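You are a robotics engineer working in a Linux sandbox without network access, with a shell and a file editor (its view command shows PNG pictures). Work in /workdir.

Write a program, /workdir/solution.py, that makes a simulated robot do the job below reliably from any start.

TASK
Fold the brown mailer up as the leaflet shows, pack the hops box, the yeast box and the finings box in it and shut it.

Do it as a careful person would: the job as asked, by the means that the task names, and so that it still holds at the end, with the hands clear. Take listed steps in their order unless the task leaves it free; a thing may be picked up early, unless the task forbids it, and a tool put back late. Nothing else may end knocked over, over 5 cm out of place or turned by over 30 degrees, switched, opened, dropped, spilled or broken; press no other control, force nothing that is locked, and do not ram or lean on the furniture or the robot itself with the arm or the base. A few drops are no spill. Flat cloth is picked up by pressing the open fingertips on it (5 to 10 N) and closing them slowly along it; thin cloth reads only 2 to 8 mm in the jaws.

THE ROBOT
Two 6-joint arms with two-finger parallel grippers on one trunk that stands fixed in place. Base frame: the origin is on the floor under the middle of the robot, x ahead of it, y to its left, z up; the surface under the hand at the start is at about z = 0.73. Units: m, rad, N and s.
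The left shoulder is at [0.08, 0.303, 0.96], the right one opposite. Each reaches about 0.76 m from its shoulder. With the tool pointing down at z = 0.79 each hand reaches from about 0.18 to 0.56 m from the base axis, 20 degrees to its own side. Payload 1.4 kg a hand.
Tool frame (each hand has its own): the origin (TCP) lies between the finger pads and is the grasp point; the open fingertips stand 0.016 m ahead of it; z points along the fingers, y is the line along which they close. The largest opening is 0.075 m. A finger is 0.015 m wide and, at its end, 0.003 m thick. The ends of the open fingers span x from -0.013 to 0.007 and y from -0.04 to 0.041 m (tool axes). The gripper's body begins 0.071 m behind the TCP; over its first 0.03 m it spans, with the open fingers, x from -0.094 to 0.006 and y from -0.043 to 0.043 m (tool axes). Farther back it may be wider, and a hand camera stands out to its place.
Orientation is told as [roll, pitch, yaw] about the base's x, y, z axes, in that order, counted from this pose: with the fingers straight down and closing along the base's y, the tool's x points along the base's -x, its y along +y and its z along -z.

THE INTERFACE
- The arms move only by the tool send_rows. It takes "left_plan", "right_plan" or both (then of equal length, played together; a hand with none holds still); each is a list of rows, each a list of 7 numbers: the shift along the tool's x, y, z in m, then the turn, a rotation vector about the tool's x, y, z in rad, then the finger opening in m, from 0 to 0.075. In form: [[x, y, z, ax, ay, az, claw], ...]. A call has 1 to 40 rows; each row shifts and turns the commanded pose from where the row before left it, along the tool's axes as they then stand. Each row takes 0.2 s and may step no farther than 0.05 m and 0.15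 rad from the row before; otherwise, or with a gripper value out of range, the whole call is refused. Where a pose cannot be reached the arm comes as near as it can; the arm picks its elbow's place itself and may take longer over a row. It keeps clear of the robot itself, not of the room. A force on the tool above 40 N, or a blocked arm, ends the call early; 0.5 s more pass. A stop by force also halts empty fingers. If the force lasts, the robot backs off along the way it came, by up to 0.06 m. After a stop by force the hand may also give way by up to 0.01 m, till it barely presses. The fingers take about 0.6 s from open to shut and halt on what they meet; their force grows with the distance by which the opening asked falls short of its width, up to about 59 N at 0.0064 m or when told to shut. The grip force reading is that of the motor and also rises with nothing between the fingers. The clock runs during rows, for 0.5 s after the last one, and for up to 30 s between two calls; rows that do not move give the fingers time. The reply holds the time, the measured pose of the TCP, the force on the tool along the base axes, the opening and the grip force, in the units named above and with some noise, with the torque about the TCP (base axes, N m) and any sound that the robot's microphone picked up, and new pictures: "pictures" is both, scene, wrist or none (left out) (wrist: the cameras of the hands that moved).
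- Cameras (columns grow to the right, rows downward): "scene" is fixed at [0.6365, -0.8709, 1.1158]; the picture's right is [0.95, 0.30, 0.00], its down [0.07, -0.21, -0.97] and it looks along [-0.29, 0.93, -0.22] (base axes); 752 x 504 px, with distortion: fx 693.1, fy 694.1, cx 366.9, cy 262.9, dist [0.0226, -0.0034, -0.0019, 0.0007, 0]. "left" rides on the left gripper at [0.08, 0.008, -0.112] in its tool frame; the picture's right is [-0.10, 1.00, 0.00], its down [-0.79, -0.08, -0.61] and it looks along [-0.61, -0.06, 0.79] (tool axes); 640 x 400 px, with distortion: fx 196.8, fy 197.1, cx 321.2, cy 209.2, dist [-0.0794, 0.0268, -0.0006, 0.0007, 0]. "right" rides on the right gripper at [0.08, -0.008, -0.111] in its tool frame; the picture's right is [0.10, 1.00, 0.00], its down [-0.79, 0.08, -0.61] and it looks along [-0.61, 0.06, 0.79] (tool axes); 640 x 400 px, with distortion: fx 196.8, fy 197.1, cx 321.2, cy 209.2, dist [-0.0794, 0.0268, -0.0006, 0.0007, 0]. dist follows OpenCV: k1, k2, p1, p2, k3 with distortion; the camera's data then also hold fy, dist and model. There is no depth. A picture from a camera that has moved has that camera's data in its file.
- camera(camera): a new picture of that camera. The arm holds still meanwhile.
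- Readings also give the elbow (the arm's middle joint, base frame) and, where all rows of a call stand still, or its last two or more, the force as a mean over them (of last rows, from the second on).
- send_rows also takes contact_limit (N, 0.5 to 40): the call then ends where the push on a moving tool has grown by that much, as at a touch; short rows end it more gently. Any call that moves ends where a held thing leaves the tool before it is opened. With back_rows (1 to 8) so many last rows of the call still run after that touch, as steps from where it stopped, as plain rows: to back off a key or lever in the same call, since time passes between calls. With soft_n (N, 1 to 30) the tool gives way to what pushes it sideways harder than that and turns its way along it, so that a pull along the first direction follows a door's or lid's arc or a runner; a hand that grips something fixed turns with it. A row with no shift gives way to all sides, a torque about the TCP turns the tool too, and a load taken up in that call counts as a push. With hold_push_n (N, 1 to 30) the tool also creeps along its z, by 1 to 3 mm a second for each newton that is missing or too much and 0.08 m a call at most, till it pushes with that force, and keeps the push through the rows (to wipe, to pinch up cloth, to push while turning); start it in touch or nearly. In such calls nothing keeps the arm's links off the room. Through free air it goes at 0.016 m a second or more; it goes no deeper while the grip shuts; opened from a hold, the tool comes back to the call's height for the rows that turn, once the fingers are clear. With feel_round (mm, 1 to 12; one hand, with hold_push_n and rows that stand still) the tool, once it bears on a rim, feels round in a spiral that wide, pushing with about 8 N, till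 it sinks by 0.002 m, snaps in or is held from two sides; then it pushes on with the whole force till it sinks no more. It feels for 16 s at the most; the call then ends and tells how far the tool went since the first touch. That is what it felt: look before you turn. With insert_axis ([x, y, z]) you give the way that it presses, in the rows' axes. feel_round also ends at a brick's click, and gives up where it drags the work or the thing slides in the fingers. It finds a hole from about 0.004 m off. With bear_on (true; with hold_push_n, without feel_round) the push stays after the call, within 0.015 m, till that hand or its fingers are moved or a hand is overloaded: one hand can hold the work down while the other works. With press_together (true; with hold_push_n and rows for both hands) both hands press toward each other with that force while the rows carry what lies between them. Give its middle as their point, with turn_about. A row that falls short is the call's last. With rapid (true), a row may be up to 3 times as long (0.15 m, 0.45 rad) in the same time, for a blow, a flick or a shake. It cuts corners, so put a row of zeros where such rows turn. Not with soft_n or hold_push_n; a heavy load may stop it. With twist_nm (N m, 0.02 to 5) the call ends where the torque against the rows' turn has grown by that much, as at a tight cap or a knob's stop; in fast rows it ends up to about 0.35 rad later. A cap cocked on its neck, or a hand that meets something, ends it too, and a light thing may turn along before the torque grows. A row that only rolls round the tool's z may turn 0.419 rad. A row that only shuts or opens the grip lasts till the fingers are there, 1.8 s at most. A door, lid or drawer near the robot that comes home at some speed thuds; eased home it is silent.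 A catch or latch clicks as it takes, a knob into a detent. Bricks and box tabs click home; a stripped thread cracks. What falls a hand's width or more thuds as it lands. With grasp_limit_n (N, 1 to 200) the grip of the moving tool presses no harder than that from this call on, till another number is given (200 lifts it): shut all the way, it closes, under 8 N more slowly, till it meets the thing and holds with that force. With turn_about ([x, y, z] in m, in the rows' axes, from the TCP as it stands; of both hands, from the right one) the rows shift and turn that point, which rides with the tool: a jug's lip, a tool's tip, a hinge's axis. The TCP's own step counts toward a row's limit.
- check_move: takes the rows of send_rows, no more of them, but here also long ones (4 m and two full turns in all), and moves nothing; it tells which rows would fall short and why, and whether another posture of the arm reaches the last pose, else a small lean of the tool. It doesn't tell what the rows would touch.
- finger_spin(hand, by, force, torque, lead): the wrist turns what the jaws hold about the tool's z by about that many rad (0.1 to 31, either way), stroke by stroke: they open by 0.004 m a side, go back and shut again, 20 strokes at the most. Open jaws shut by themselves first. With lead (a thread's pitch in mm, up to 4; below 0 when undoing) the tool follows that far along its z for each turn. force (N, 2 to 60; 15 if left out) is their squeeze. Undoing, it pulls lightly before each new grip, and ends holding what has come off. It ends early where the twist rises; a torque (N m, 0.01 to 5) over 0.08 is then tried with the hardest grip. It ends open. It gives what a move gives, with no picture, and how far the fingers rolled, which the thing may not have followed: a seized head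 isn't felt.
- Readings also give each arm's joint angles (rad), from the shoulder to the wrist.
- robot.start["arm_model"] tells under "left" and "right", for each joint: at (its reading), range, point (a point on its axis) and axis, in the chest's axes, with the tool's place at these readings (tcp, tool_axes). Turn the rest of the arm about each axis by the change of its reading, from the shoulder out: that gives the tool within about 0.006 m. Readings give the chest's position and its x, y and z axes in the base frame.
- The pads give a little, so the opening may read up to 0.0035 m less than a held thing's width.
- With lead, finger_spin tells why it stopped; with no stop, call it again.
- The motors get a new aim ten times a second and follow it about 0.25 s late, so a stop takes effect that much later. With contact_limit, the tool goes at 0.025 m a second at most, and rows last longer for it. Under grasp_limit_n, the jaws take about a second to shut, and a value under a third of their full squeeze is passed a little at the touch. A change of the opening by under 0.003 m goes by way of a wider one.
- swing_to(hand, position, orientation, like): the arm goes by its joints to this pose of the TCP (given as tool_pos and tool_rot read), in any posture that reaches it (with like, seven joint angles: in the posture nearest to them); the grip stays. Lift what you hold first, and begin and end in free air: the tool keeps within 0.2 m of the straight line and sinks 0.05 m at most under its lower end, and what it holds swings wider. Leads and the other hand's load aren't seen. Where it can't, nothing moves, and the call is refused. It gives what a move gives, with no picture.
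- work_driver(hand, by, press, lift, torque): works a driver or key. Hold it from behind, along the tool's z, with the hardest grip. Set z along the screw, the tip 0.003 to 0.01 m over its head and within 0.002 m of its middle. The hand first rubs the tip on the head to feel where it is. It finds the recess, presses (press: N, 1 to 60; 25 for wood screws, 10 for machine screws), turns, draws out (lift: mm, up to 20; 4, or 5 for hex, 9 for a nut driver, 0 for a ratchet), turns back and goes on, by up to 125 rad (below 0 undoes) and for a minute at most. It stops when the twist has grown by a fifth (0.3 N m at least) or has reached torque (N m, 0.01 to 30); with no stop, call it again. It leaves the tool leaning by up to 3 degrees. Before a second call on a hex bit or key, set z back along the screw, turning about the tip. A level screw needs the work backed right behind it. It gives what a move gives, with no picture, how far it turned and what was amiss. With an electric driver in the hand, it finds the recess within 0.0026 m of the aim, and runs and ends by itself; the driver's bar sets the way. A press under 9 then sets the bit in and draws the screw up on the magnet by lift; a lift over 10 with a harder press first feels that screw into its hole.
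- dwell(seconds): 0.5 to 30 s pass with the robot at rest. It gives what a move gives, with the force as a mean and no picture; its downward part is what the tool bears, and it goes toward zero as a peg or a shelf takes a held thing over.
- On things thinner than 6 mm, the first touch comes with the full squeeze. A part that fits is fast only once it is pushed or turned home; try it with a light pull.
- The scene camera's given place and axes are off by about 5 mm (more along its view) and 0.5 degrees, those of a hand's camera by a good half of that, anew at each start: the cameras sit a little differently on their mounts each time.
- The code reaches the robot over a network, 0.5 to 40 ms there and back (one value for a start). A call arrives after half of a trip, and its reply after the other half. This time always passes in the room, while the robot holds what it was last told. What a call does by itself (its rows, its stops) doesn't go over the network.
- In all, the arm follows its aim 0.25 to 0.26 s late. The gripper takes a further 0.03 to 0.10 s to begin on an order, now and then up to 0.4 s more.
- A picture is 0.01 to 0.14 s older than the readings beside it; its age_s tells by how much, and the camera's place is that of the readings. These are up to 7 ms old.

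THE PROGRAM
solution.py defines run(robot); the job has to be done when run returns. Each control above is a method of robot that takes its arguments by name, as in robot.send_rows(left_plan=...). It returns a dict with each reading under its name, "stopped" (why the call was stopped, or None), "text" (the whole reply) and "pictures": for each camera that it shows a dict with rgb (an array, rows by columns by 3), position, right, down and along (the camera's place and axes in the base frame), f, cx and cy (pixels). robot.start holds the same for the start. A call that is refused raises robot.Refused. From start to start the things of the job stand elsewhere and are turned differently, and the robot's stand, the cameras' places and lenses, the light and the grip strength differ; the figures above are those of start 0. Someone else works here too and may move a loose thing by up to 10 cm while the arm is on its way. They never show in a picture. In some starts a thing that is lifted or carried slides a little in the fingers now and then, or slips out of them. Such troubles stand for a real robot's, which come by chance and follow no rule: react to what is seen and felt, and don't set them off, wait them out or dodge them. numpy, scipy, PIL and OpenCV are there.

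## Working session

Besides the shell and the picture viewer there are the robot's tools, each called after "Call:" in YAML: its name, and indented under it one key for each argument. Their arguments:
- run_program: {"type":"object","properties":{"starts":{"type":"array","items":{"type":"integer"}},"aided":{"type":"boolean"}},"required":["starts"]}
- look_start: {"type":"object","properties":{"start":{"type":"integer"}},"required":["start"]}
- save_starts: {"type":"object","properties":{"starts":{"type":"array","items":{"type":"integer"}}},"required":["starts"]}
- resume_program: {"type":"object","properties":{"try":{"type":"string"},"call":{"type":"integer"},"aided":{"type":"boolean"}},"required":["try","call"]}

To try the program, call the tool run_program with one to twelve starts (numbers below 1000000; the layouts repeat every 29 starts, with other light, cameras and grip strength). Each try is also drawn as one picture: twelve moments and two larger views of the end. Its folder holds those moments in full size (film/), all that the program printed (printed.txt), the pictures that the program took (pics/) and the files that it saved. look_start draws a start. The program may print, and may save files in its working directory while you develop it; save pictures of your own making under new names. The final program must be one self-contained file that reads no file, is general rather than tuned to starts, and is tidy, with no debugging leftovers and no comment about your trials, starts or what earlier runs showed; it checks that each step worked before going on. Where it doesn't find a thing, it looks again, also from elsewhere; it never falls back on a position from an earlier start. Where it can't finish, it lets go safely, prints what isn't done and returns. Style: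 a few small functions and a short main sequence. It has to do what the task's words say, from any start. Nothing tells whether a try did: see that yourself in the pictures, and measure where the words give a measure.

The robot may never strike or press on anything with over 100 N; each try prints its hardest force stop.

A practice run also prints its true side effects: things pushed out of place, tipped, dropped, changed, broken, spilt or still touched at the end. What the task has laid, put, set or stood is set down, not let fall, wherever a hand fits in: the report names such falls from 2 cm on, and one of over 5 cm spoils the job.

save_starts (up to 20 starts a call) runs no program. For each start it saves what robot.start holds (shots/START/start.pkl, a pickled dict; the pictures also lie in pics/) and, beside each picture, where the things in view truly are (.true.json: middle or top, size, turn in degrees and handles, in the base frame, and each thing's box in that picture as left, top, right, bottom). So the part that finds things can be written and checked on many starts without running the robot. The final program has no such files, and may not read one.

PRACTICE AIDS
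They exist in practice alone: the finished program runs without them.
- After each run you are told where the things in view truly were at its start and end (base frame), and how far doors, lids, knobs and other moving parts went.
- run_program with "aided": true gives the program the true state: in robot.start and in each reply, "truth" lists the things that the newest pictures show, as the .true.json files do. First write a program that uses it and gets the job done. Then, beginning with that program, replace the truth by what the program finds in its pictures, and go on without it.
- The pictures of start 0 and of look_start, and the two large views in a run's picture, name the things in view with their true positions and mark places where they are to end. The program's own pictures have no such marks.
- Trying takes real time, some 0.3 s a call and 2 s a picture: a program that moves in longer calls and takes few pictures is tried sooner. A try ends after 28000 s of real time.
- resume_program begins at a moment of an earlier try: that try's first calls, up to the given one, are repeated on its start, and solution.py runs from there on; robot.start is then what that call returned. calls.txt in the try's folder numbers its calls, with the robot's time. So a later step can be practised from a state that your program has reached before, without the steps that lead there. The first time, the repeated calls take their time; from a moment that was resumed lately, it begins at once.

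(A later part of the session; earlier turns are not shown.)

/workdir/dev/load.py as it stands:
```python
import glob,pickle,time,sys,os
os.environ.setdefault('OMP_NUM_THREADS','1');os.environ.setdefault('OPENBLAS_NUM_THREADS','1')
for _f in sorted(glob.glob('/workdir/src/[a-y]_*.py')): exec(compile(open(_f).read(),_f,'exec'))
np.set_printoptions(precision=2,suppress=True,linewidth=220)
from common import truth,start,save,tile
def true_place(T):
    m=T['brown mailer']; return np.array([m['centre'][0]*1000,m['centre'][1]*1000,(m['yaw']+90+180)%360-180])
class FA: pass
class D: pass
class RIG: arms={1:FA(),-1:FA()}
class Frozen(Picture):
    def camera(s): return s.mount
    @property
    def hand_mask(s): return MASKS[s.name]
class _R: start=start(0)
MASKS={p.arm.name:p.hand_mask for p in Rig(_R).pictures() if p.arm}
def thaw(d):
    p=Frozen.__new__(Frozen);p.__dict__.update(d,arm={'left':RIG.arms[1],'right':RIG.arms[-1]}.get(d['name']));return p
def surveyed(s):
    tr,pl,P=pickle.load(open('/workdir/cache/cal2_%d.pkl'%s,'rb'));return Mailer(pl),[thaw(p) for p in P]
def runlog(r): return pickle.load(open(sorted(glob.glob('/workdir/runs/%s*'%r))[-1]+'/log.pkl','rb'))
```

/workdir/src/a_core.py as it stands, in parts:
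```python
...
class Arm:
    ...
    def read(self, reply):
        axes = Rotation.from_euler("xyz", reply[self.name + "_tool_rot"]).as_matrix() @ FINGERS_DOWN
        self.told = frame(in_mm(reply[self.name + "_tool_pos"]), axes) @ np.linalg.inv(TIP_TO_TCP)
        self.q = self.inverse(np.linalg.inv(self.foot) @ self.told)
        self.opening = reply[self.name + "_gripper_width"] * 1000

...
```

Call:
run_program:
  starts: [0,4,17,1,2,3]
  aided: true

```text
start 0: the program ran to its end; ended at 282 s after 100 calls; force stops 3, the hardest at 40 N; side effects: none; picture: runs/067_start0/film.png
truly, at the start (base frame, m): brown mailer middle [0.25, 0.151, 0.731], turned -47.0 degrees; hops box middle [0.127, 0.484, 0.738], turned -101.0 degrees; brown mailer inside top [0.253, 0.154, 0.733], turned -47.0 degrees; yeast box middle [0.581, 0.18, 0.738], turned -151.0 degrees; finings box middle [0.608, 0.26, 0.738], turned 143.0 degrees; brown mailer right front ear middle [0.265, -0.003, 0.731], turned to -0.0 degrees (shut 90.0, open 0.0); brown mailer right outer wall middle [0.341, 0.054, 0.731], turned to 0.0 degrees (shut 90.0, open 0.0); brown mailer right wall top middle [0.367, 0.027, 0.731], turned to 0.0 degrees (shut 90.0, open 0.0); brown mailer front wall middle [0.181, 0.085, 0.731], turned to 0.0 degrees (shut 90.0, open 0.0); brown mailer right inner wall middle [0.393, -0.001, 0.731], turned to 0.0 degrees (shut 90.0, open 0.0); brown mailer left lid wing middle [0.312, 0.364, 0.731], turned to 0.0 degrees (shut 90.0, open 0.0); brown mailer right back ear middle [0.403, 0.127, 0.731], turned to 0.0 degrees (shut 90.0, open 0.0); brown mailer left back ear middle [0.235, 0.305, 0.731], turned to 0.0 degrees (shut 90.0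, open 0.0); brown mailer lid middle [0.389, 0.281, 0.731], turned to -0.0 degrees (shut 90.0, open 0.0); brown mailer back wall middle [0.32, 0.217, 0.731], turned to -0.0 degrees (shut 90.0, open 0.0); brown mailer tuck flap middle [0.455, 0.344, 0.731], turned to -0.0 degrees (shut 90.0, open 0.0)
truly, at the end (base frame, m): brown mailer middle [0.293, 0.078, 0.731], turned -87.0 degrees; hops box middle [0.356, 0.473, 0.738], turned -149.0 degrees; brown mailer inside top [0.297, 0.078, 0.733], turned -87.0 degrees; yeast box middle [0.477, 0.407, 0.738], turned -146.0 degrees; finings box middle [0.534, 0.355, 0.738], turned -172.0 degrees; brown mailer left inner wall middle [0.282, 0.286, 0.732], turned to 0.0 degrees (shut 90.0, open 0.0); brown mailer left wall top middle [0.284, 0.249, 0.732], turned to 0.3 degrees (shut 90.0, open 0.0); brown mailer right inner wall middle [0.305, -0.13, 0.732], turned to -0.0 degrees (shut 90.0, open 0.0); brown mailer right wall top middle [0.303, -0.092, 0.732], turned to 0.5 degrees (shut 90.0, open 0.0); brown mailer left outer wall middle [0.286, 0.211, 0.731], turned to -0.0 degrees (shut 90.0, open 0.0); brown mailer right outer wall middle [0.301, -0.055, 0.732], turned to 0.1 degrees (shut 90.0, open 0.0); brown mailer right front ear middle [0.206, -0.049, 0.732], turned to 0.1 degrees (shut 90.0, open 0.0); brown mailer left front ear middle [0.192, 0.196, 0.732], turned to 0.1 degrees (shut 90.0, open 0.0); brown mailer left back ear middle [0.381, 0.206, 0.732], turned to 0.1 degrees (shut 90.0, open 0.0); brown mailer right back ear middle [0.395, -0.039, 0.732], turned to 0.2 degrees (shut 90.0, open 0.0); brown mailer front wall middle [0.198, 0.073, 0.732], turned to 0.1 degrees (shut 90.0, open 0.0)
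truly, parts that move: brown mailer right front ear turns from 90 (shut) to 0 (open) degrees: -0 at the start, -0 to 0.1 on the way, 0.1 at the end; brown mailer right outer wall turns from 90 (shut) to 0 (open) degrees: 0 at the start, -0.1 to 0.2 on the way, 0.1 at the end; brown mailer right wall top turns from 90 (shut) to 0 (open) degrees: 0 at the start, 0 to 0.5 on the way, 0.5 at the end; brown mailer front wall turns from 90 (shut) to 0 (open) degrees: 0 at the start, 0 to 0.1 on the way, 0.1 at the end; brown mailer right inner wall turns from 90 (shut) to 0 (open) degrees: 0 at the start, 0 to 0 on the way, -0 at the end; brown mailer left lid wing turns from 90 (shut) to 0 (open) degrees: 0 at the start, 0 to 61.6 on the way, 27.6 at the end; brown mailer right back ear turns from 90 (shut) to 0 (open) degrees: 0 at the start, 0 to 0.2 on the way, 0.2 at the end; brown mailer left back ear turns from 90 (shut) to 0 (open) degrees: 0 at the start, 0 to 0.1 on the way, 0.1 at the end
Stopped because the back wall does not stand. Not done: folding the mailer, packing the hops box, packing the finings box, packing the yeast box, shutting it.

start 4: the program ran to its end; ended at 240 s after 84 calls; force stops 2, the hardest at 40 N; side effects: none; picture: runs/067_start4/film.png
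truly, at the start (base frame, m): brown mailer middle [0.37, -0.076, 0.731], turned -103.0 degrees; hops box middle [0.61, 0.166, 0.738], turned -99.0 degrees; brown mailer inside top [0.374, -0.077, 0.733], turned -103.0 degrees; yeast box middle [0.548, -0.344, 0.738], turned 30.0 degrees; finings box middle [0.657, -0.34, 0.738], turned 70.0 degrees; brown mailer left front ear middle [0.305, 0.065, 0.731], turned to -0.0 degrees (shut 90.0, open 0.0); brown mailer front wall middle [0.277, -0.054, 0.731], turned to 0.0 degrees (shut 90.0, open 0.0); brown mailer right inner wall middle [0.324, -0.279, 0.731], turned to 0.0 degrees (shut 90.0, open 0.0); brown mailer right wall top middle [0.332, -0.242, 0.731], turned to 0.0 degrees (shut 90.0, open 0.0); brown mailer left outer wall middle [0.4, 0.054, 0.731], turned to 0.0 degrees (shut 90.0, open 0.0); brown mailer right outer wall middle [0.34, -0.205, 0.731], turned to 0.0 degrees (shut 90.0, open 0.0); brown mailer left wall top middle [0.408, 0.091, 0.731], turned to 0.0 degrees (shut 90.0, open 0.0); brown mailer right back ear middle [0.435, -0.216, 0.731], turned to 0.0 degrees (shut 90.0, open 0.0); brown mailer left inner wall middle [0.417, 0.127, 0.731], turned to 0.0 degrees (shut 90.0, open 0.0); brown mailer right front ear middle [0.25, -0.174, 0.731], turned to -0.0 degrees (shut 90.0, open 0.0); brown mailer left back ear middle [0.49, 0.023, 0.731], turned to 0.0 degrees (shut 90.0, open 0.0)
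truly, at the end (base frame, m): brown mailer middle [0.334, 0.009, 0.732], turned -94.0 degrees; hops box middle [0.669, 0.255, 0.738], turned -5.0 degrees; brown mailer inside top [0.338, 0.008, 0.733], turned -94.0 degrees; yeast box middle [0.548, -0.344, 0.738], turned 30.0 degrees; finings box middle [0.657, -0.34, 0.738], turned 70.0 degrees; brown mailer left front ear middle [0.248, 0.137, 0.732], turned to 0.0 degrees (shut 90.0, open 0.0); brown mailer right inner wall middle [0.32, -0.199, 0.732], turned to -0.0 degrees (shut 90.0, open 0.0); brown mailer left inner wall middle [0.348, 0.216, 0.732], turned to -0.0 degrees (shut 90.0, open 0.0); brown mailer left wall top middle [0.345, 0.179, 0.732], turned to 0.2 degrees (shut 90.0, open 0.0); brown mailer right wall top middle [0.323, -0.162, 0.732], turned to 0.3 degrees (shut 90.0, open 0.0); brown mailer left outer wall middle [0.343, 0.141, 0.732], turned to 0.0 degrees (shut 90.0, open 0.0); brown mailer right outer wall middle [0.325, -0.124, 0.732], turned to 0.4 degrees (shut 90.0, open 0.0); brown mailer right front ear middle [0.231, -0.107, 0.732], turned to 1.3 degrees (shut 90.0, open 0.0); brown mailer right back ear middle [0.42, -0.12, 0.732], turned to 1.3 degrees (shut 90.0, open 0.0); brown mailer left back ear middle [0.437, 0.125, 0.732], turned to 0.2 degrees (shut 90.0, open 0.0); brown mailer front wall middle [0.238, 0.015, 0.732], turned to 0.1 degrees (shut 90.0, open 0.0)
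truly, parts that move: brown mailer left front ear turns from 90 (shut) to 0 (open) degrees: -0 at the start, -0 to -0 on the way, 0 at the end; brown mailer front wall turns from 90 (shut) to 0 (open) degrees: 0 at the start, 0 to 0.1 on the way, 0.1 at the end; brown mailer right inner wall turns from 90 (shut) to 0 (open) degrees: 0 at the start, 0 to 0 on the way, -0 at the end; brown mailer right wall top turns from 90 (shut) to 0 (open) degrees: 0 at the start, 0 to 0.3 on the way, 0.3 at the end; brown mailer left outer wall turns from 90 (shut) to 0 (open) degrees: 0 at the start, -0.1 to 0 on the way, 0 at the end; brown mailer right outer wall turns from 90 (shut) to 0 (open) degrees: 0 at the start, 0 to 1.2 on the way, 0.4 at the end; brown mailer left wall top turns from 90 (shut) to 0 (open) degrees: 0 at the start, 0 to 0.3 on the way, 0.2 at the end; brown mailer right back ear turns from 90 (shut) to 0 (open) degrees: 0 at the start, 0 to 1.7 on the way, 1.3 at the end
Stopped because the lid does not lift. Not done: folding the mailer, packing the hops box, packing the finings box, packing the yeast box, shutting it.

start 17: the program ran to its end; ended at 673 s after 204 calls; force stops 0; side effects: none; picture: runs/067_start17/film.png
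truly, at the start (base frame, m): brown mailer middle [0.393, -0.004, 0.731], turned -126.0 degrees; hops box middle [0.641, 0.252, 0.738], turned 26.0 degrees; brown mailer inside top [0.396, -0.007, 0.733], turned -126.0 degrees; yeast box middle [0.52, -0.299, 0.738], turned -11.0 degrees; finings box middle [0.686, -0.301, 0.738], turned -73.0 degrees; brown mailer front wall middle [0.315, 0.052, 0.731], turned to 0.0 degrees (shut 90.0, open 0.0); brown mailer right inner wall middle [0.271, -0.173, 0.731], turned to 0.0 degrees (shut 90.0, open 0.0); brown mailer right back ear middle [0.398, -0.159, 0.731], turned to 0.0 degrees (shut 90.0, open 0.0); brown mailer right wall top middle [0.293, -0.143, 0.731], turned to 0.0 degrees (shut 90.0, open 0.0); brown mailer right outer wall middle [0.315, -0.112, 0.731], turned to 0.0 degrees (shut 90.0, open 0.0); brown mailer left front ear middle [0.388, 0.15, 0.731], turned to -0.0 degrees (shut 90.0, open 0.0); brown mailer right lid wing middle [0.482, -0.208, 0.731], turned to 0.0 degrees (shut 90.0, open 0.0); brown mailer left outer wall middle [0.471, 0.104, 0.731], turned to 0.0 degrees (shut 90.0, open 0.0); brown mailer right front ear middle [0.244, -0.048, 0.731], turned to -0.0 degrees (shut 90.0, open 0.0); brown mailer left wall top middle [0.493, 0.134, 0.731], turned to 0.0 degrees (shut 90.0, open 0.0); brown mailer back wall middle [0.471, -0.061, 0.731], turned to -0.0 degrees (shut 90.0, open 0.0)
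truly, at the end (base frame, m): brown mailer left wall top middle [0.375, 0.098, 0.801], turned to 79.8 degrees (shut 90.0, open 0.0); brown mailer right wall top middle [0.396, -0.091, 0.801], turned to 79.9 degrees (shut 90.0, open 0.0); brown mailer left front ear middle [0.339, 0.094, 0.767], turned to 89.5 degrees (shut 90.0, open 0.0); brown mailer right front ear middle [0.359, -0.095, 0.767], turned to 89.5 degrees (shut 90.0, open 0.0); brown mailer left outer wall middle [0.374, 0.101, 0.766], turned to 89.7 degrees (shut 90.0, open 0.0); brown mailer left lid wing middle [0.376, 0.09, 0.774], turned to 89.1 degrees (shut 90.0, open 0.0); brown mailer right outer wall middle [0.396, -0.095, 0.766], turned to 89.7 degrees (shut 90.0, open 0.0); brown mailer right inner wall middle [0.395, -0.088, 0.768], turned to 99.5 degrees (shut 90.0, open 0.0); brown mailer lid middle [0.385, 0.003, 0.8], turned to 89.5 degrees (shut 90.0, open 0.0); brown mailer tuck flap middle [0.326, -0.003, 0.768], turned to 89.9 degrees (shut 90.0, open 0.0); brown mailer front wall middle [0.322, -0.004, 0.766], turned to 85.7 degrees (shut 90.0, open 0.0); brown mailer back wall middle [0.446, 0.01, 0.766], turned to 91.1 degrees (shut 90.0, open 0.0); folded green t-shirt middle [0.457, -0.545, 0.759], turned -89.0 degrees; folded green t-shirt middle [0.453, -0.543, 0.739], turned -91.0 degrees
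truly, parts that move: brown mailer front wall turns from 90 (shut) to 0 (open) degrees: 0 at the start, 0 to 143.2 on the way, 85.7 at the end; brown mailer right inner wall turns from 90 (shut) to 0 (open) degrees: 0 at the start, 0 to 111.1 on the way, 99.5 at the end; brown mailer right back ear turns from 90 (shut) to 0 (open) degrees: 0 at the start, -1.4 to 164.7 on the way, 89.5 at the end; brown mailer right wall top turns from 90 (shut) to 0 (open) degrees: 0 at the start, -0.7 to 96.5 on the way, 79.9 at the end; brown mailer right outer wall turns from 90 (shut) to 0 (open) degrees: 0 at the start, -0.4 to 90.5 on the way, 89.7 at the end; brown mailer left front ear turns from 90 (shut) to 0 (open) degrees: -0 at the start, -14.5 to 160.9 on the way, 89.5 at the end; brown mailer right lid wing turns from 90 (shut) to 0 (open) degrees: 0 at the start, -0.1 to 96.1 on the way, 89.1 at the end; brown mailer left outer wall turns from 90 (shut) to 0 (open) degrees: 0 at the start, 0 to 90.3 on the way, 89.7 at the end
The mailer is folded, packed and shut.

start 1: the program ran to its end; ended at 702 s after 220 calls; force stops 2, the hardest at 40 N; side effects: none; picture: runs/067_start1/film.png
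truly, at the start (base frame, m): brown mailer middle [0.332, 0.103, 0.731], turned -78.0 degrees; hops box middle [0.454, 0.35, 0.738], turned -173.0 degrees; brown mailer inside top [0.336, 0.104, 0.733], turned -78.0 degrees; yeast box middle [0.476, -0.269, 0.738], turned -1.0 degrees; finings box middle [0.588, -0.086, 0.738], turned -41.0 degrees; brown mailer right wall top middle [0.368, -0.064, 0.731], turned to 0.0 degrees (shut 90.0, open 0.0); brown mailer right inner wall middle [0.376, -0.1, 0.731], turned to 0.0 degrees (shut 90.0, open 0.0); brown mailer right outer wall middle [0.36, -0.027, 0.731], turned to 0.0 degrees (shut 90.0, open 0.0); brown mailer right front ear middle [0.266, -0.036, 0.731], turned to -0.0 degrees (shut 90.0, open 0.0); brown mailer left outer wall middle [0.304, 0.233, 0.731], turned to 0.0 degrees (shut 90.0, open 0.0); brown mailer left wall top middle [0.296, 0.27, 0.731], turned to 0.0 degrees (shut 90.0, open 0.0); brown mailer right back ear middle [0.451, 0.004, 0.731], turned to 0.0 degrees (shut 90.0, open 0.0); brown mailer left back ear middle [0.399, 0.243, 0.731], turned to 0.0 degrees (shut 90.0, open 0.0); brown mailer left inner wall middle [0.288, 0.307, 0.731], turned to 0.0 degrees (shut 90.0, open 0.0); brown mailer left front ear middle [0.214, 0.203, 0.731], turned to -0.0 degrees (shut 90.0, open 0.0); brown mailer front wall middle [0.239, 0.083, 0.731], turned to 0.0 degrees (shut 90.0, open 0.0)
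truly, at the end (base frame, m): brown mailer middle [0.36, 0.002, 0.731], turned -91.0 degrees; hops box middle [0.454, 0.35, 0.738], turned -173.0 degrees; brown mailer inside top [0.364, 0.002, 0.733], turned -91.0 degrees; yeast box middle [0.475, -0.304, 0.738], turned -1.0 degrees; finings box middle [0.593, -0.212, 0.738], turned 6.0 degrees; brown mailer left wall top middle [0.362, 0.143, 0.789], turned to 35.8 degrees (shut 90.0, open 0.0); brown mailer left inner wall middle [0.362, 0.111, 0.804], turned to 72.4 degrees (shut 90.0, open 0.0); brown mailer left lid wing middle [0.46, 0.113, 0.855], turned to -2.0 degrees (shut 90.0, open 0.0); brown mailer right front ear middle [0.321, -0.093, 0.768], turned to 88.6 degrees (shut 90.0, open 0.0); brown mailer left front ear middle [0.323, 0.097, 0.768], turned to 89.3 degrees (shut 90.0, open 0.0); brown mailer right lid wing middle [0.457, -0.112, 0.855], turned to 0.3 degrees (shut 90.0, open 0.0); brown mailer left outer wall middle [0.362, 0.122, 0.759], turned to 51.6 degrees (shut 90.0, open 0.0); brown mailer right inner wall middle [0.358, -0.206, 0.732], turned to 0.1 degrees (shut 90.0, open 0.0); brown mailer right wall top middle [0.359, -0.169, 0.732], turned to 0.3 degrees (shut 90.0, open 0.0); brown mailer left back ear middle [0.403, 0.096, 0.77], turned to 89.5 degrees (shut 90.0, open 0.0); brown mailer right outer wall middle [0.359, -0.131, 0.732], turned to 0.3 degrees (shut 90.0, open 0.0)
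truly, parts that move: brown mailer right wall top turns from 90 (shut) to 0 (open) degrees: 0 at the start, -0.2 to 0.5 on the way, 0.3 at the end; brown mailer right inner wall turns from 90 (shut) to 0 (open) degrees: 0 at the start, 0 to 0.5 on the way, 0.1 at the end; brown mailer right outer wall turns from 90 (shut) to 0 (open) degrees: 0 at the start, -0.8 to 7.5 on the way, 0.3 at the end; brown mailer right front ear turns from 90 (shut) to 0 (open) degrees: -0 at the start, -8.2 to 154.5 on the way, 88.6 at the end; brown mailer left outer wall turns from 90 (shut) to 0 (open) degrees: 0 at the start, -0.1 to 90.5 on the way, 51.6 at the end; brown mailer left wall top turns from 90 (shut) to 0 (open) degrees: 0 at the start, 0 to 66.9 on the way, 35.8 at the end; brown mailer right back ear turns from 90 (shut) to 0 (open) degrees: 0 at the start, -5.6 to 153.1 on the way, 89.1 at the end; brown mailer left back ear turns from 90 (shut) to 0 (open) degrees: 0 at the start, -5.6 to 157 on the way, 89.5 at the end
Stopped because a side wall does not lock. Not done: folding the mailer, packing the hops box, packing the finings box, packing the yeast box, shutting it.

start 2: the program ran to its end; ended at 739 s after 225 calls; force stops 1, the hardest at 40 N; side effects: none; picture: runs/067_start2/film.png
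truly, at the start (base frame, m): brown mailer middle [0.292, -0.099, 0.731], turned -89.0 degrees; hops box middle [0.547, 0.131, 0.738], turned -159.0 degrees; brown mailer inside top [0.296, -0.099, 0.733], turned -89.0 degrees; yeast box middle [0.4, -0.4, 0.738], turned 80.0 degrees; finings box middle [0.492, -0.338, 0.738], turned 8.0 degrees; brown mailer left outer wall middle [0.29, 0.034, 0.731], turned to 0.0 degrees (shut 90.0, open 0.0); brown mailer right inner wall middle [0.295, -0.307, 0.731], turned to 0.0 degrees (shut 90.0, open 0.0); brown mailer left wall top middle [0.289, 0.072, 0.731], turned to 0.0 degrees (shut 90.0, open 0.0); brown mailer left front ear middle [0.195, 0.023, 0.731], turned to -0.0 degrees (shut 90.0, open 0.0); brown mailer right wall top middle [0.294, -0.269, 0.731], turned to 0.0 degrees (shut 90.0, open 0.0); brown mailer left inner wall middle [0.289, 0.11, 0.731], turned to 0.0 degrees (shut 90.0, open 0.0); brown mailer left back ear middle [0.385, 0.025, 0.731], turned to 0.0 degrees (shut 90.0, open 0.0); brown mailer right outer wall middle [0.294, -0.232, 0.731], turned to 0.0 degrees (shut 90.0, open 0.0); brown mailer front wall middle [0.196, -0.1, 0.731], turned to 0.0 degrees (shut 90.0, open 0.0); brown mailer right back ear middle [0.388, -0.22, 0.731], turned to 0.0 degrees (shut 90.0, open 0.0); brown mailer back wall middle [0.388, -0.097, 0.731], turned to -0.0 degrees (shut 90.0, open 0.0)
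truly, at the end (base frame, m): brown mailer left wall top middle [0.395, 0.07, 0.801], turned to 79.5 degrees (shut 90.0, open 0.0); brown mailer right wall top middle [0.41, -0.12, 0.801], turned to 79.7 degrees (shut 90.0, open 0.0); brown mailer left front ear middle [0.359, 0.067, 0.767], turned to 89.6 degrees (shut 90.0, open 0.0); brown mailer right front ear middle [0.374, -0.122, 0.767], turned to 89.5 degrees (shut 90.0, open 0.0); brown mailer left outer wall middle [0.395, 0.074, 0.766], turned to 89.7 degrees (shut 90.0, open 0.0); brown mailer left lid wing middle [0.396, 0.062, 0.773], turned to 89.1 degrees (shut 90.0, open 0.0); brown mailer left inner wall middle [0.395, 0.066, 0.768], turned to 99.8 degrees (shut 90.0, open 0.0); brown mailer right outer wall middle [0.411, -0.123, 0.766], turned to 89.7 degrees (shut 90.0, open 0.0); brown mailer right inner wall middle [0.41, -0.116, 0.768], turned to 99.6 degrees (shut 90.0, open 0.0); brown mailer lid middle [0.403, -0.025, 0.799], turned to 90.1 degrees (shut 90.0, open 0.0); brown mailer tuck flap middle [0.344, -0.029, 0.767], turned to 89.4 degrees (shut 90.0, open 0.0); brown mailer front wall middle [0.339, -0.03, 0.766], turned to 85.8 degrees (shut 90.0, open 0.0); brown mailer back wall middle [0.463, -0.02, 0.766], turned to 91.1 degrees (shut 90.0, open 0.0)
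truly, parts that move: brown mailer left outer wall turns from 90 (shut) to 0 (open) degrees: 0 at the start, -0.1 to 90.3 on the way, 89.7 at the end; brown mailer right inner wall turns from 90 (shut) to 0 (open) degrees: 0 at the start, 0 to 110.5 on the way, 99.6 at the end; brown mailer left wall top turns from 90 (shut) to 0 (open) degrees: 0 at the start, 0 to 92.3 on the way, 79.5 at the end; brown mailer left front ear turns from 90 (shut) to 0 (open) degrees: -0 at the start, -10.9 to 160.7 on the way, 89.6 at the end; brown mailer right wall top turns from 90 (shut) to 0 (open) degrees: 0 at the start, -0.4 to 97.4 on the way, 79.7 at the end; brown mailer left inner wall turns from 90 (shut) to 0 (open) degrees: 0 at the start, -0.1 to 111.1 on the way, 99.8 at the end; brown mailer left back ear turns from 90 (shut) to 0 (open) degrees: 0 at the start, -6.6 to 155.6 on the way, 89.6 at the end; brown mailer right outer wall turns from 90 (shut) to 0 (open) degrees: 0 at the start, -0.2 to 90.4 on the way, 89.7 at the end
The mailer is folded, packed and shut.

start 3: the program ran to its end; ended at 634 s after 193 calls; force stops 2, the hardest at 40 N; side effects: none; picture: runs/067_start3/film.png
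truly, at the start (base frame, m): brown mailer middle [0.289, -0.109, 0.731], turned -91.0 degrees; hops box middle [0.313, 0.207, 0.738], turned 43.0 degrees; brown mailer inside top [0.293, -0.109, 0.733], turned -91.0 degrees; yeast box middle [0.392, -0.338, 0.738], turned 120.0 degrees; finings box middle [0.542, -0.362, 0.738], turned -2.0 degrees; brown mailer left outer wall middle [0.292, 0.024, 0.731], turned to 0.0 degrees (shut 90.0, open 0.0); brown mailer right outer wall middle [0.286, -0.242, 0.731], turned to 0.0 degrees (shut 90.0, open 0.0); brown mailer left wall top middle [0.293, 0.062, 0.731], turned to 0.0 degrees (shut 90.0, open 0.0); brown mailer right wall top middle [0.285, -0.28, 0.731], turned to 0.0 degrees (shut 90.0, open 0.0); brown mailer left inner wall middle [0.294, 0.099, 0.731], turned to 0.0 degrees (shut 90.0, open 0.0); brown mailer right inner wall middle [0.284, -0.317, 0.731], turned to 0.0 degrees (shut 90.0, open 0.0); brown mailer left front ear middle [0.198, 0.016, 0.731], turned to -0.0 degrees (shut 90.0, open 0.0); brown mailer right back ear middle [0.381, -0.234, 0.731], turned to 0.0 degrees (shut 90.0, open 0.0); brown mailer left back ear middle [0.387, 0.011, 0.731], turned to 0.0 degrees (shut 90.0, open 0.0); brown mailer right front ear middle [0.191, -0.229, 0.731], turned to -0.0 degrees (shut 90.0, open 0.0); brown mailer front wall middle [0.193, -0.107, 0.731], turned to 0.0 degrees (shut 90.0, open 0.0)
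truly, at the end (base frame, m): brown mailer middle [0.37, -0.009, 0.731], turned -92.0 degrees; hops box middle [0.621, 0.217, 0.738], turned -8.0 degrees; brown mailer inside top [0.374, -0.009, 0.733], turned -92.0 degrees; yeast box middle [0.401, -0.347, 0.738], turned 171.0 degrees; finings box middle [0.542, -0.362, 0.738], turned -2.0 degrees; brown mailer left inner wall middle [0.377, 0.188, 0.77], turned to 31.6 degrees (shut 90.0, open 0.0); brown mailer right lid wing middle [0.469, -0.125, 0.854], turned to -0.0 degrees (shut 90.0, open 0.0); brown mailer left front ear middle [0.334, 0.087, 0.769], turned to 91.0 degrees (shut 90.0, open 0.0); brown mailer left wall top middle [0.376, 0.161, 0.746], turned to 2.0 degrees (shut 90.0, open 0.0); brown mailer right front ear middle [0.328, -0.101, 0.769], turned to 93.4 degrees (shut 90.0, open 0.0); brown mailer right inner wall middle [0.363, -0.217, 0.732], turned to 0.2 degrees (shut 90.0, open 0.0); brown mailer left lid wing middle [0.477, 0.1, 0.854], turned to -2.0 degrees (shut 90.0, open 0.0); brown mailer right wall top middle [0.365, -0.18, 0.732], turned to 0.1 degrees (shut 90.0, open 0.0); brown mailer left outer wall middle [0.375, 0.123, 0.738], turned to 11.2 degrees (shut 90.0, open 0.0); brown mailer right back ear middle [0.41, -0.105, 0.77], turned to 91.2 degrees (shut 90.0, open 0.0); brown mailer right outer wall middle [0.366, -0.142, 0.732], turned to 0.0 degrees (shut 90.0, open 0.0)
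truly, parts that move: brown mailer left outer wall turns from 90 (shut) to 0 (open) degrees: 0 at the start, -2.4 to 90.4 on the way, 11.2 at the end; brown mailer right outer wall turns from 90 (shut) to 0 (open) degrees: 0 at the start, -0.3 to 7.8 on the way, 0 at the end; brown mailer left wall top turns from 90 (shut) to 0 (open) degrees: 0 at the start, -10 to 67.1 on the way, 2 at the end; brown mailer right wall top turns from 90 (shut) to 0 (open) degrees: 0 at the start, -0.3 to 0.2 on the way, 0.1 at the end; brown mailer left inner wall turns from 90 (shut) to 0 (open) degrees: 0 at the start, -0.1 to 115.8 on the way, 31.6 at the end; brown mailer right inner wall turns from 90 (shut) to 0 (open) degrees: 0 at the start, 0 to 0.4 on the way, 0.2 at the end; brown mailer left front ear turns from 90 (shut) to 0 (open) degrees: -0 at the start, -2.7 to 157 on the way, 91 at the end; brown mailer right back ear turns from 90 (shut) to 0 (open) degrees: 0 at the start, -2.8 to 155.6 on the way, 91.2 at the end
Stopped because a side wall does not lock. Not done: folding the mailer, packing the hops box, packing the finings box, packing the yeast box, shutting it.
```

```bash
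cd /workdir; W=170 ./nt 067_start0 | tail -42; echo; W=170 ./nt 067_start4 | tail -32
```

```text
16 calibrated 17 0.61 1.74
21 lane 305 80
21 park hops [128 486 80] [355 475 31] 0.0
22 hops [128 487 79] err [-1 1 0] [128 486 5 80 0 10 72]
27 # the left forearm leant on something, up to 5 N
27 set l e[1 0 3] w47 F6 g20 m [0 0 0] 
28 # the left forearm leant on something, up to 5 N
29 park finings [612 262 142] [540 360 7] 18.015501022338867
30 finings [611 264 143] err [ 0 0 -1] [612 262 5 -38 0 -25 62]
35 set l e[-4 3 0] w38 F6 g21 m [0 0 0] 
37 park yeast [585 180 28] [475 420 16] 18.015501022338867
38 yeast [585 185 29] err [0 1 0] [585 180 5 28 0 -25 68]
43 set l e[-3 2 1] w43 F8 g23 m [0 0 0] 
46 look t138 0.64 [255 153 43] err [2 0 0] 
49 dragged l e[3 1 0] w0 F9 g46 r e[11 0 0] w0 F10 g44 m [-29 -88 -34] 
51 look t155 0.77 [294 66 10] err [ 2 -2 0] 
54 dragged l e[-7 3 0] w0 F10 g46 r e[ 6 -4 0] w0 F10 g45 m [ 8 14 -5] 
56 look t167 0.81 [300 79 4] err [ 0 -3 -1] 
60 lifted l e[-5 -1 -2] w61 F10 g3 r e[-6 -5 -4] w0 F29 g45 m [0 3 1] lw=36
62 look t183 0.81 [299 79 4] err [ 1 -2 -1] lw 12
65 # stopped in row 4 (left hand): the force on the tool passed its limit at 40 N 
65 interrupted stand_back_wall
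66 # the left forearm leant on something, up to 6 N
70 look t203 0.80 [300 78 4] BA -0 LI 1
74 lifted l e[-3 -6 -2] w60 F11 g2 r e[-7 -2 -3] w0 F28 g41 m [-1 4 0] lw=50
76 look t221 0.81 [299 79 3] err [ 1 -2 0] lw 23
79 # stopped in row 4 (left hand): the force on the tool passed its limit at 40 N 
79 interrupted stand_back_wall
84 look t240 0.80 [299 78 4] BA -0 LI 1
88 lifted l e[ 0 -14 -3] w60 F8 g1 r e[-7 -4 -4] w0 F29 g40 m [0 3 0] lw=62
90 look t258 0.80 [298 79 3] err [ 1 -2 0] lw 26
93 # stopped in row 4 (left hand): the force on the tool passed its limit at 40 N 
93 interrupted stand_back_wall
98 look t277 0.80 [298 78 3] BA -0 LI 1

16 calibrated 28 0.57 1.62
16 lane 325 0
16 park hops [600 163 81] [660 255 -4] 12.700636533634906
17 hops [602 166 82] err [1 1 1] [600 163 8 -99 9 -30 72]
22 set l e[-2 1 4] w48 F7 g21 m [0 0 0] 
25 look t87 0.90 [362 -77 -13] err [1 0 0] 
28 dragged l e[ 5 -4 0] w0 F9 g39 r e[ 0 -9 0] w0 F11 g36 m [-52 71 12] 
30 look t100 0.88 [327 5 -1] err [0 0 0] 
34 lifted l e[-4 -1 -4] w60 F12 g3 r e[-5 -2 -4] w0 F28 g38 m [1 1 0] lw=34
36 look t115 0.83 [324 4 -2] err [-1 -1 0] lw 10
39 # stopped in row 5 (left hand): the force on the tool passed its limit at 40 N 
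39 interrupted stand_back_wall
44 look t135 0.82 [328 4 -2] BA 0 LI 0
48 lifted l e[-2 -6 -3] w60 F11 g3 r e[-5 -3 -3] w0 F26 g35 m [0 2 0] lw=48
50 look t152 0.83 [324 6 -3] err [-2 0 -1] lw 19
53 # stopped in row 5 (left hand): the force on the tool passed its limit at 40 N 
53 interrupted stand_back_wall
58 look t171 0.82 [329 6 -2] BA 1 LI -0
62 lifted l e[ 1 -20 -4] w60 F8 g1 r e[-6 -2 -4] w0 F28 g39 m [-1 1 0] lw=68
64 look t188 0.78 [325 5 -3] err [-2 -2 0] lw 28
68 lifted l e[ -1 -21 -5] w60 F9 g0 r e[-7 -2 -4] w0 F29 g39 m [3 3 0] tilt 1 lw=72
70 look t204 0.79 [325 5 -4] err [-2 -3 -1] lw 31
74 lifted l e[ -1 -22 -5] w60 F9 g0 r e[-7 -3 -5] w0 F29 g39 m [2 3 1] tilt 1 lw=73
76 look t220 0.81 [325 7 -4] err [-2 -2 -1] lw 34
80 lifted l e[ -1 -22 -6] w61 F8 g0 r e[-7 -3 -5] w0 F28 g39 m [2 2 1] tilt 1 lw=72
82 look t236 0.81 [324 7 -4] err [-2 -1 0] lw 34
```

```bash
cd /workdir/dev; cat lg.py; cat > t25.py <<'E'
exec(open('load.py').read())
np.set_printoptions(precision=1)
for r in sorted(glob.glob('/workdir/runs/067_*'))+['/workdir/runs/061_start12','/workdir/runs/061_start4']:
    L=pickle.load(open(r+'/log.pkl','rb'))
    for i,e in enumerate(L):
        s=e['stops'][1]
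        if s[9]==-4 and abs(s[4]+62)<3:
            print(r[-11:],e['n'],'land z',e['tips'][1][2,3].round(1),'F',np.array(e['force'][1]),'hold z',e['tips'][-1][2,3].round(1),'next',L[i+1]['tips'][1][:3,3]-s[:3]*(1,1,0),np.array(L[i+1]['force'][1]))
E
python t25.py; cd ..;  W=170 ./nt 067_start1 | sed -n '/stood/,$p' | tail -62 | head -40; grep "#" runs/067_start2/notes.txt runs/067_start17/notes.txt | cut -c1-200
```

```text
"""python lg.py RUN a b side : tips and stops in the mailer's axes"""
from load import *
L=runlog(sys.argv[1]);a,b,s=map(int,sys.argv[2:5]);np.set_printoptions(precision=0)
for e in L:
    if a<=e['n']<=b:
        M=np.linalg.inv(on_table(*e['place']));T=M@e['tips'][s]
        print(e['n'],'t%.1f'%e['t'],'tip',T[:3,3],Rotation.from_matrix(T[:3,:3]@FINGERS_DOWN).as_euler('ZXY',degrees=True),'w%.0f'%e['opening'][s],'stop',carry(M,e['stops'][s][:3]),e['stops'][s][3:],'F',np.array(e['force'][s]))
/067_start0 64 land z 24.3 F [-1.4 -1.   5. ] hold z 5.3 next [-0.6 -7.6 26.1] [-2.9 -2.5  1.4]
/067_start0 78 land z 24.0 F [-0.3  0.7  6.5] hold z 5.3 next [ 0.1 -8.2 25.8] [-4.  -2.3  1. ]
/067_start0 92 land z 24.0 F [-0.9  1.   6.9] hold z 5.3 next [-0.4 -5.5 25.8] [-3.9 -2.7  0.6]
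/067_start1 46 land z 24.1 F [-7.3 -0.6  7.3] hold z 5.3 next [  0.4 -11.9  25.9] [-2.7 -0.5  1.3]
/067_start1 60 land z 23.9 F [-1.1  0.7  5.6] hold z 5.3 next [ -0.9 -58.8  25.2] [1.8 1.2 1.1]
067_start17 43 land z 23.5 F [-7.1 -1.3  4.6] hold z 4.1 next [ -4.1 -57.7  25.3] [ 1.3  1.1 -0.6]
/067_start2 38 land z 23.3 F [-7.9  0.2  6.4] hold z 5.6 next [  0.4 -10.2  24.9] [ 1.6 -0.8 -0.4]
/067_start2 52 land z 23.4 F [ 0.6 -0.1  3.2] hold z 5.5 next [ -1.1 -58.7  24.9] [-3.5  0.9  3.2]
/067_start3 48 land z 23.5 F [-6.2  0.3  6. ] hold z 5.4 next [ -1.3 -57.5  24.6] [0.7 1.8 1.7]
/067_start4 38 land z 22.5 F [0.8 1.1 4. ] hold z 4.7 next [ -0.8 -16.4  23. ] [-4.6 -1.5  0. ]
/067_start4 52 land z 22.8 F [-8.6 -0.7  5.3] hold z 4.7 next [ -2.1 -11.9  23.1] [-4.7 -1.3  1.4]
061_start12 38 land z 22.0 F [-6.6  0.   4.8] hold z 5.0 next [ -2.  -58.2  23.5] [2.1 1.7 0.5]
/061_start4 38 land z 23.2 F [-2.1  0.2  5.7] hold z 4.6 next [ -2.6 -57.1  23.9] [ 3.9  1.9 -1.8]
68 look t218 0.79 [347 0 1] BA 62 LI -3 FR 56
71 lid held m [-13 -11 1] BA=87
72 look t229 0.70 [351 -9 1] err [-2 2 0] BA 87 LI -1 FR 55
73 # right hand out of reach, row 11 (row 11: the arm would meet the robot's body; short by 0.015 m and 0.0 rad)
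75 bear r e[ 0 0 -1] w0 F4 g41 m [ 3 -2 0] FR=135 BA=87
77 bear r e[ 2 -1 -2] w0 F10 g41 m [ 3 -2 0] FR=138 BA=87 lfe=-3 rfe=-3
79 bear r e[ 1 0 -2] w0 F17 g41 m [ 3 -2 0] FR=141 BA=87 lfe=-8 rfe=-8
81 stood r e[5 4 0] w0 F4 g40 m [ 2 -1 0] FR=85 BA=87
84 look t262 0.77 [350 -13 1] BA 74 LI -2 FR 83
89 ear l e[-8 2 0] w66 F6 g0 r e[1 1 1] w0 F5 g43 m [-5 -3 -3] FR=85 BA=66 LI=-6 rbe=165
93 ear l e[-7 1 0] w66 F6 g0 m [-1 -4 0] FR=83 BA=66 rfe=159 rbe=97
96 look t314 0.80 [347 -15 0] err [-1 2 0] BA 65 LI -3 FR 82 rbe 96 rfe 95
101 ear l e[-4 -1 4] w0 F5 g44 r e[-2 -2 -1] w66 F17 g0 m [ 1 -2 0] FR=83 BA=68 lbe=149 rbe=97
105 ear r e[-2 -2 -1] w66 F18 g0 m [-1 -1 1] FR=80 BA=67 lfe=160 rbe=97
108 look t367 0.79 [346 -15 1] err [1 1 0] BA 66 LI -3 FR 80 lbe 88 lfe 93
111 lid held m [-10 2 0] FR=82 BA=85 rbe=97
112 look t379 0.75 [358 1 0] err [ 1 -1 0] BA 84 LI 2(+3) FR 81
118 look t396 0.76 [364 3 0] err [ 1 -1 0] BA 87 LI -2 FR 81 lo 29
121 stood l e[-1 -2 3] w0 F3 g40 m [-1 1 0] FR=85 BA=88 LI=-3 lo=27 rbe=97
122 upright m [-1 1 0] FR=85 BA=89 LI=-3 lo=27 rbe=97
124 raised l e[-7 1 2] w65 F4 g0 m [-2 1 0] FR=85 BA=89 LI=-3 lt=70 li=13
125 rolled l e[-2 2 4] w31 F6 g6 m [-1 1 0] FR=86 BA=89 LI=-3 lt=98 li=58
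126 squeezed l e[-5 1 2] w9 F6 g39 m [-3 0 0] FR=85 BA=89 LI=-3 lt=70 li=110
128 # heard: click, click
128 stroked l e[-6 3 9] w9 F30 g23 m [-3 1 0] FR=85 BA=89 LI=-3 lt=80 li=100
129 released l e[ 0 -4 4] w30 F3 g0 m [-3 1 0] FR=85 BA=89 LI=-4 lt=80 li=100
131 look t433 0.76 [365 0 1] err [-1 1 0] BA 87 LI -4 FR 86 lo 91 lt 131(+52) li 46(-54)
134 lid held m [-8 0 1] tilt 1 FR=85 BA=89 LI=-4 lt=80 li=100
135 look t446 0.78 [358 2 1] err [0 2 0] BA 88 LI -2 FR 86
141 look t462 0.75 [357 0 1] err [-2 1 0] BA 89 LI -3 FR 86 ro 29
142 upright m [ 2 -1 0] BA=89 LI=-4 lt=80 li=100
144 raised r e[-1 0 0] w65 F4 g0 m [1 0 0] FR=85 BA=89 LI=-4 rbe=97 rt=72 ri=13
145 rolled r e[3 1 0] w29 F6 g1 m [2 0 0] FR=86 BA=89 LI=-4 rt=96 ri=61
146 squeezed r e[ 0 0 -2] w8 F6 g40 m [-1 -1 -1] FR=86 BA=89 LI=-4 rt=69 ri=111
148 # heard: click, click
148 stroked r e[ 2 -1 3] w9 F17 g12 m [-1 -1 0] FR=86 BA=89 LI=-4 rt=80 ri=100
149 released r e[8 4 0] w30 F3 g0 m [-1 -1 0] FR=86 LI=-4 lt=80 rt=80 ri=100
151 look t491 0.77 [355 0 1] err [0 1 0] BA 86 LI -1 FR 85 ro 92 rt 100(+21) ri 83(-16)
152 hops [659 252 26] err [5 0 0] [657 251 5 25 0 -30 72]
157 set l e[-7 2 4] w47 F6 g21 m [ 0 -1 0] FR=86 BA=89 LI=-5 lt=80 li=100 rt=80 ri=100
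runs/067_start2/notes.txt:39   # stopped in row 5 (left hand): the force on the tool passed its limit at 40 N (the readings are from after the stop); the commanded pose is now the measured one
runs/067_start2/notes.txt:70   # stopped in row 10 (right hand): the held thing left the tool; the commanded pose is now the measured one
runs/067_start2/notes.txt:101   # right hand out of reach, row 29 (row 29: the arm would meet the other arm; short by 0.003 m and 0.052 rad)
runs/067_start2/notes.txt:103   # right hand out of reach, row 1 (row 1: the arm would meet the other arm; short by 0.004 m and 0.087 rad)
runs/067_start2/notes.txt:104   # left hand out of reach, row 1 (row 1: the arm would meet the other arm; short by 0.02 m and 0.0 rad)
runs/067_start2/notes.txt:146   # heard: click, click
runs/067_start2/notes.txt:169   # heard: click, click
runs/067_start17/notes.txt:61   # stopped in row 10 (right hand): the held thing left the tool; the commanded pose is now the measured one
runs/067_start17/notes.txt:73   # right hand out of reach, row 11 (row 11: the arm would meet the robot's body; short by 0.015 m and 0.0 rad)
runs/067_start17/notes.txt:128   # heard: click, click
runs/067_start17/notes.txt:148   # heard: click, click
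```

```bash
cd /workdir; sed -i 's#runs/$1\*/#runs/$1/#' nt; W=150 ./nt 067_start1 | sed -n '/ lo 2/,$p' | head -34; echo; W=150 ./nt 067_start3 | sed -n '/ lo 2/,$p' | head -30; W=150 ./nt 067_start2 | grep -E "rolled|squeezed|stroked"
```

```text
129 look t442 0.72 [372 8 0] err [-1 0 1] BA 91 LI -8 FR 77 lo 29
132 stood l e[ 1 -2 -2] w0 F3 g39 m [ 1 0 -1] FR=81 BA=92 LI=-10 lo=28
133 upright m [ 1 0 -1] FR=81 BA=92 LI=-10 lo=28
135 raised l e[-3 -1 -1] w65 F5 g0 m [ 0 -1 0] FR=82 BA=92 LI=-10 lt=56 li=31
136 rolled l e[2 0 1] w29 F6 g1 m [ 0 -1 0] FR=82 BA=91 LI=-9 lt=67
137 squeezed l e[-4 1 -3] w8 F2 g38 m [-6 -1 0] tilt 1 FR=83 BA=91 LI=-9 lt=65 li=115
139 stroked l e[-2 2 5] w9 F27 g20 m [-5 -1 -1] FR=83 BA=91 LI=-10 lt=64 li=116
140 released l e[ 5 -5 -1] w30 F2 g0 m [-8 -1 -1] FR=81 BA=89 LI=-9 lo=58 lt=37 li=69
142 look t479 0.73 [364 11 0] err [-1 1 0] BA 74 LI -5 FR 81 lo 50 lt 0(-36) li 103(+35)
145 lid held m [3 4 0] tilt 1 BA=92 LI=-7 lt=36 li=67
146 look t493 0.70 [367 4 0] err [-1 0 0] BA 90 LI -4(+4) FR 80
149 stood l e[ 1 -4 0] w0 F3 g36 m [1 0 0] tilt 1 FR=81 BA=92 LI=-8 lo=50 lt=36 li=67
150 upright m [1 0 0] tilt 1 FR=81 BA=92 LI=-8 lo=50 lt=36 li=67
152 raised l e[-2 0 1] w74 F3 g0 m [1 0 0] tilt 1 FR=81 BA=92 LI=-8 lo=14 lt=37 li=96
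153 rolled l e[-2 0 0] w29 F5 g0 m [ 1 -1 0] tilt 1 FR=81 BA=92 LI=-8 lo=16 lt=25 li=67
154 squeezed r e[-2 2 6] w2 F6 g51 m [ 0 -1 0] tilt 1 FR=81 BA=92 LI=-8 lo=16 lt=25 li=67
154 interrupted fold_side
157 look t524 0.72 [366 3 -1] err [-1 2 1] BA 74 LI -5 FR 80 lo 13(-3) lt -3(-28) li 98(+31)
160 lid held m [ 3 -2 -1] BA=91 LI=-7 lt=25 li=66
161 look t537 0.69 [366 1 0] err [-2 3 1] BA 91 LI -7 FR 81
167 look t554 0.69 [367 2 0] err [-1 3 0] BA 92 LI -7 FR 80 lo 15
170 stood l e[ 1 -1 0] w0 F2 g40 m [ 1 -3 0] FR=81 BA=92 LI=-8 lo=16 li=66
171 upright m [ 1 -3 0] FR=81 BA=92 LI=-8 lo=16 li=66
172 # stopped in row 28 (left hand): the force on the tool passed its limit at 40 N 
172 interrupted fold_side
173 # left hand out of reach, row 12 (row 12: the arm would meet the robot's body; short by 0.014 m and 0.0 rad)
176 look t580 0.71 [366 -9 -4] BA 74 LI -5 FR 81 lo 48 lt 109 li 76
179 lid held m [ 5 -7 1] BA=92 LI=-7 li=32
180 look t595 0.63 [370 -5 2] err [0 2 0] BA 91 LI -5 FR 81
183 stood l e[ 1 -2 1] w0 F3 g38 m [-1 -2 0] FR=81 BA=92 LI=-7 lo=12
143 rolled l e[2 0 1] w29 F3 g2 m [ 2 -1 -1] FR=85 BA=91 LI=-10 li=65
144 squeezed l e[-2 -1 -2] w8 F7 g38 m [-3 -1 0] tilt 1 FR=84 BA=91 LI=-10 lt=69 li=111
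146 stroked l e[0 0 4] w9 F24 g16 m [-2 -1 -1] FR=84 BA=91 LI=-11 lt=80 li=100
166 rolled r e[ 1 -1 1] w32 F6 g0 m [-1 0 -1] FR=86 BA=91 LI=-10 rt=97 ri=59
167 squeezed r e[-1 -1 -1] w8 F8 g38 m [-4 0 -1] tilt 1 FR=86 BA=91 LI=-10 rt=70 ri=110
169 stroked r e[ 0 -2 5] w9 F20 g13 m [-4 0 -1] FR=86 BA=91 LI=-10 rt=80 ri=100
```

```bash
cd /workdir; W=150 ./nt 067_start3 | sed -n '/ lo [0-9]/,$p' | head -14; for r in 067_start1 067_start3 067_start2 067_start17 061_start4 061_start12; do echo $r; W=130 ./nt $r | grep -E "bear|stood|raised" | head -7 | tail -5; done
```

```text
129 look t442 0.72 [372 8 0] err [-1 0 1] BA 91 LI -8 FR 77 lo 29
132 stood l e[ 1 -2 -2] w0 F3 g39 m [ 1 0 -1] FR=81 BA=92 LI=-10 lo=28
133 upright m [ 1 0 -1] FR=81 BA=92 LI=-10 lo=28
135 raised l e[-3 -1 -1] w65 F5 g0 m [ 0 -1 0] FR=82 BA=92 LI=-10 lt=56 li=31
136 rolled l e[2 0 1] w29 F6 g1 m [ 0 -1 0] FR=82 BA=91 LI=-9 lt=67
137 squeezed l e[-4 1 -3] w8 F2 g38 m [-6 -1 0] tilt 1 FR=83 BA=91 LI=-9 lt=65 li=115
139 stroked l e[-2 2 5] w9 F27 g20 m [-5 -1 -1] FR=83 BA=91 LI=-10 lt=64 li=116
140 released l e[ 5 -5 -1] w30 F2 g0 m [-8 -1 -1] FR=81 BA=89 LI=-9 lo=58 lt=37 li=69
142 look t479 0.73 [364 11 0] err [-1 1 0] BA 74 LI -5 FR 81 lo 50 lt 0(-36) li 103(+35)
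145 lid held m [3 4 0] tilt 1 BA=92 LI=-7 lt=36 li=67
146 look t493 0.70 [367 4 0] err [-1 0 0] BA 90 LI -4(+4) FR 80
149 stood l e[ 1 -4 0] w0 F3 g36 m [1 0 0] tilt 1 FR=81 BA=92 LI=-8 lo=50 lt=36 li=67
150 upright m [1 0 0] tilt 1 FR=81 BA=92 LI=-8 lo=50 lt=36 li=67
152 raised l e[-2 0 1] w74 F3 g0 m [1 0 0] tilt 1 FR=81 BA=92 LI=-8 lo=14 lt=37 li=96
067_start1
107 bear r e[ 1 0 -2] w0 F12 g45 m [ 3 -1 1] FR=139 BA=90 LI=-9 lfe=-5 rfe=-5
109 stood r e[3 3 1] w0 F4 g46 m [2 0 0] FR=83 BA=90 LI=-10
157 stood l e[ 5 -5 7] w0 F3 g44 m [1 5 0] FR=84 BA=91 LI=-10 lo=29
160 raised l e[ 1 -3 7] w64 F5 g0 m [0 5 0] FR=84 BA=91 LI=-10 lt=65 li=14
174 stood l e[ 4 -4 8] w0 F4 g44 m [0 4 1] tilt 1 FR=84 BA=89 LI=-7 lo=50 lt=36 li=68
067_start3
82 bear r e[ 0 0 -1] w0 F8 g31 m [ 1 -2 -1] FR=136 BA=90 LI=-10
84 stood r e[2 1 0] w0 F4 g31 m [ 0 -1 -1] FR=81 BA=90 LI=-10
132 stood l e[ 1 -2 -2] w0 F3 g39 m [ 1 0 -1] FR=81 BA=92 LI=-10 lo=28
135 raised l e[-3 -1 -1] w65 F5 g0 m [ 0 -1 0] FR=82 BA=92 LI=-10 lt=56 li=31
149 stood l e[ 1 -4 0] w0 F3 g36 m [1 0 0] tilt 1 FR=81 BA=92 LI=-8 lo=50 lt=36 li=67
067_start2
88 bear r e[ 1 0 -2] w0 F16 g45 m [ 3 -2 0] FR=140 BA=93 LI=-13 lfe=-6 rfe=-6
90 stood r e[3 2 1] w0 F4 g45 m [ 2 -1 0] FR=84 BA=94 LI=-13
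139 stood l e[ 2 -2 0] w0 F3 g44 m [ 1 -1 -1] FR=84 BA=92 LI=-11 lo=27
142 raised l e[-2 -2 1] w65 F5 g0 m [ 1 -1 -1] FR=84 BA=92 LI=-11 lt=70 li=14
162 stood r e[ 2 1 -1] w0 F3 g45 m [ 0 -1 0] FR=86 BA=91 LI=-10 lt=80 li=100
067_start17
79 bear r e[ 1 0 -2] w0 F17 g41 m [ 3 -2 0] FR=141 BA=87 lfe=-8 rfe=-8
81 stood r e[5 4 0] w0 F4 g40 m [ 2 -1 0] FR=85 BA=87
121 stood l e[-1 -2 3] w0 F3 g40 m [-1 1 0] FR=85 BA=88 LI=-3 lo=27 rbe=97
124 raised l e[-7 1 2] w65 F4 g0 m [-2 1 0] FR=85 BA=89 LI=-3 lt=70 li=13
144 raised r e[-1 0 0] w65 F4 g0 m [1 0 0] FR=85 BA=89 LI=-4 rbe=97 rt=72 ri=13
061_start4
74 bear r e[ 0 0 -1] w0 F14 g40 m [ 2 -1 1] FR=140 BA=78 LI=10 lfe=-5 rfe=-5
76 stood r e[2 5 1] w0 F4 g39 m [1 0 1] FR=83 BA=77 LI=10
116 stood l e[ 4 -6 1] w0 F4 g40 m [-1 0 0] FR=84 BA=84 LI=4 lo=29
119 raised l e[-1 -3 2] w64 F5 g1 m [-1 -1 0] FR=84 BA=85 LI=4 lt=69 li=13
139 stood r e[ 2 1 -3] w0 F4 g39 m [1 0 0] FR=85 BA=85 LI=4 lt=79 li=100
061_start12
72 bear r e[ 1 0 -2] w0 F19 g38 m [ 1 -1 0] FR=144 BA=90 LI=-9 lfe=-14 rfe=-14
74 stood r e[ 5 4 -1] w0 F2 g38 m [ 1 -1 0] FR=86 BA=90 LI=-9 lfe=-8 rfe=-8
114 stood l e[ 1 -4 -2] w0 F2 g41 m [0 1 0] FR=87 BA=91 LI=-10 lo=28
117 raised l e[-2 0 -2] w64 F6 g0 m [-1 1 0] FR=87 BA=91 LI=-10 lt=66 li=20
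137 raised r e[-2 -1 -1] w64 F4 g0 m [0 1 0] FR=87 BA=91 LI=-10 rt=73 ri=13
```

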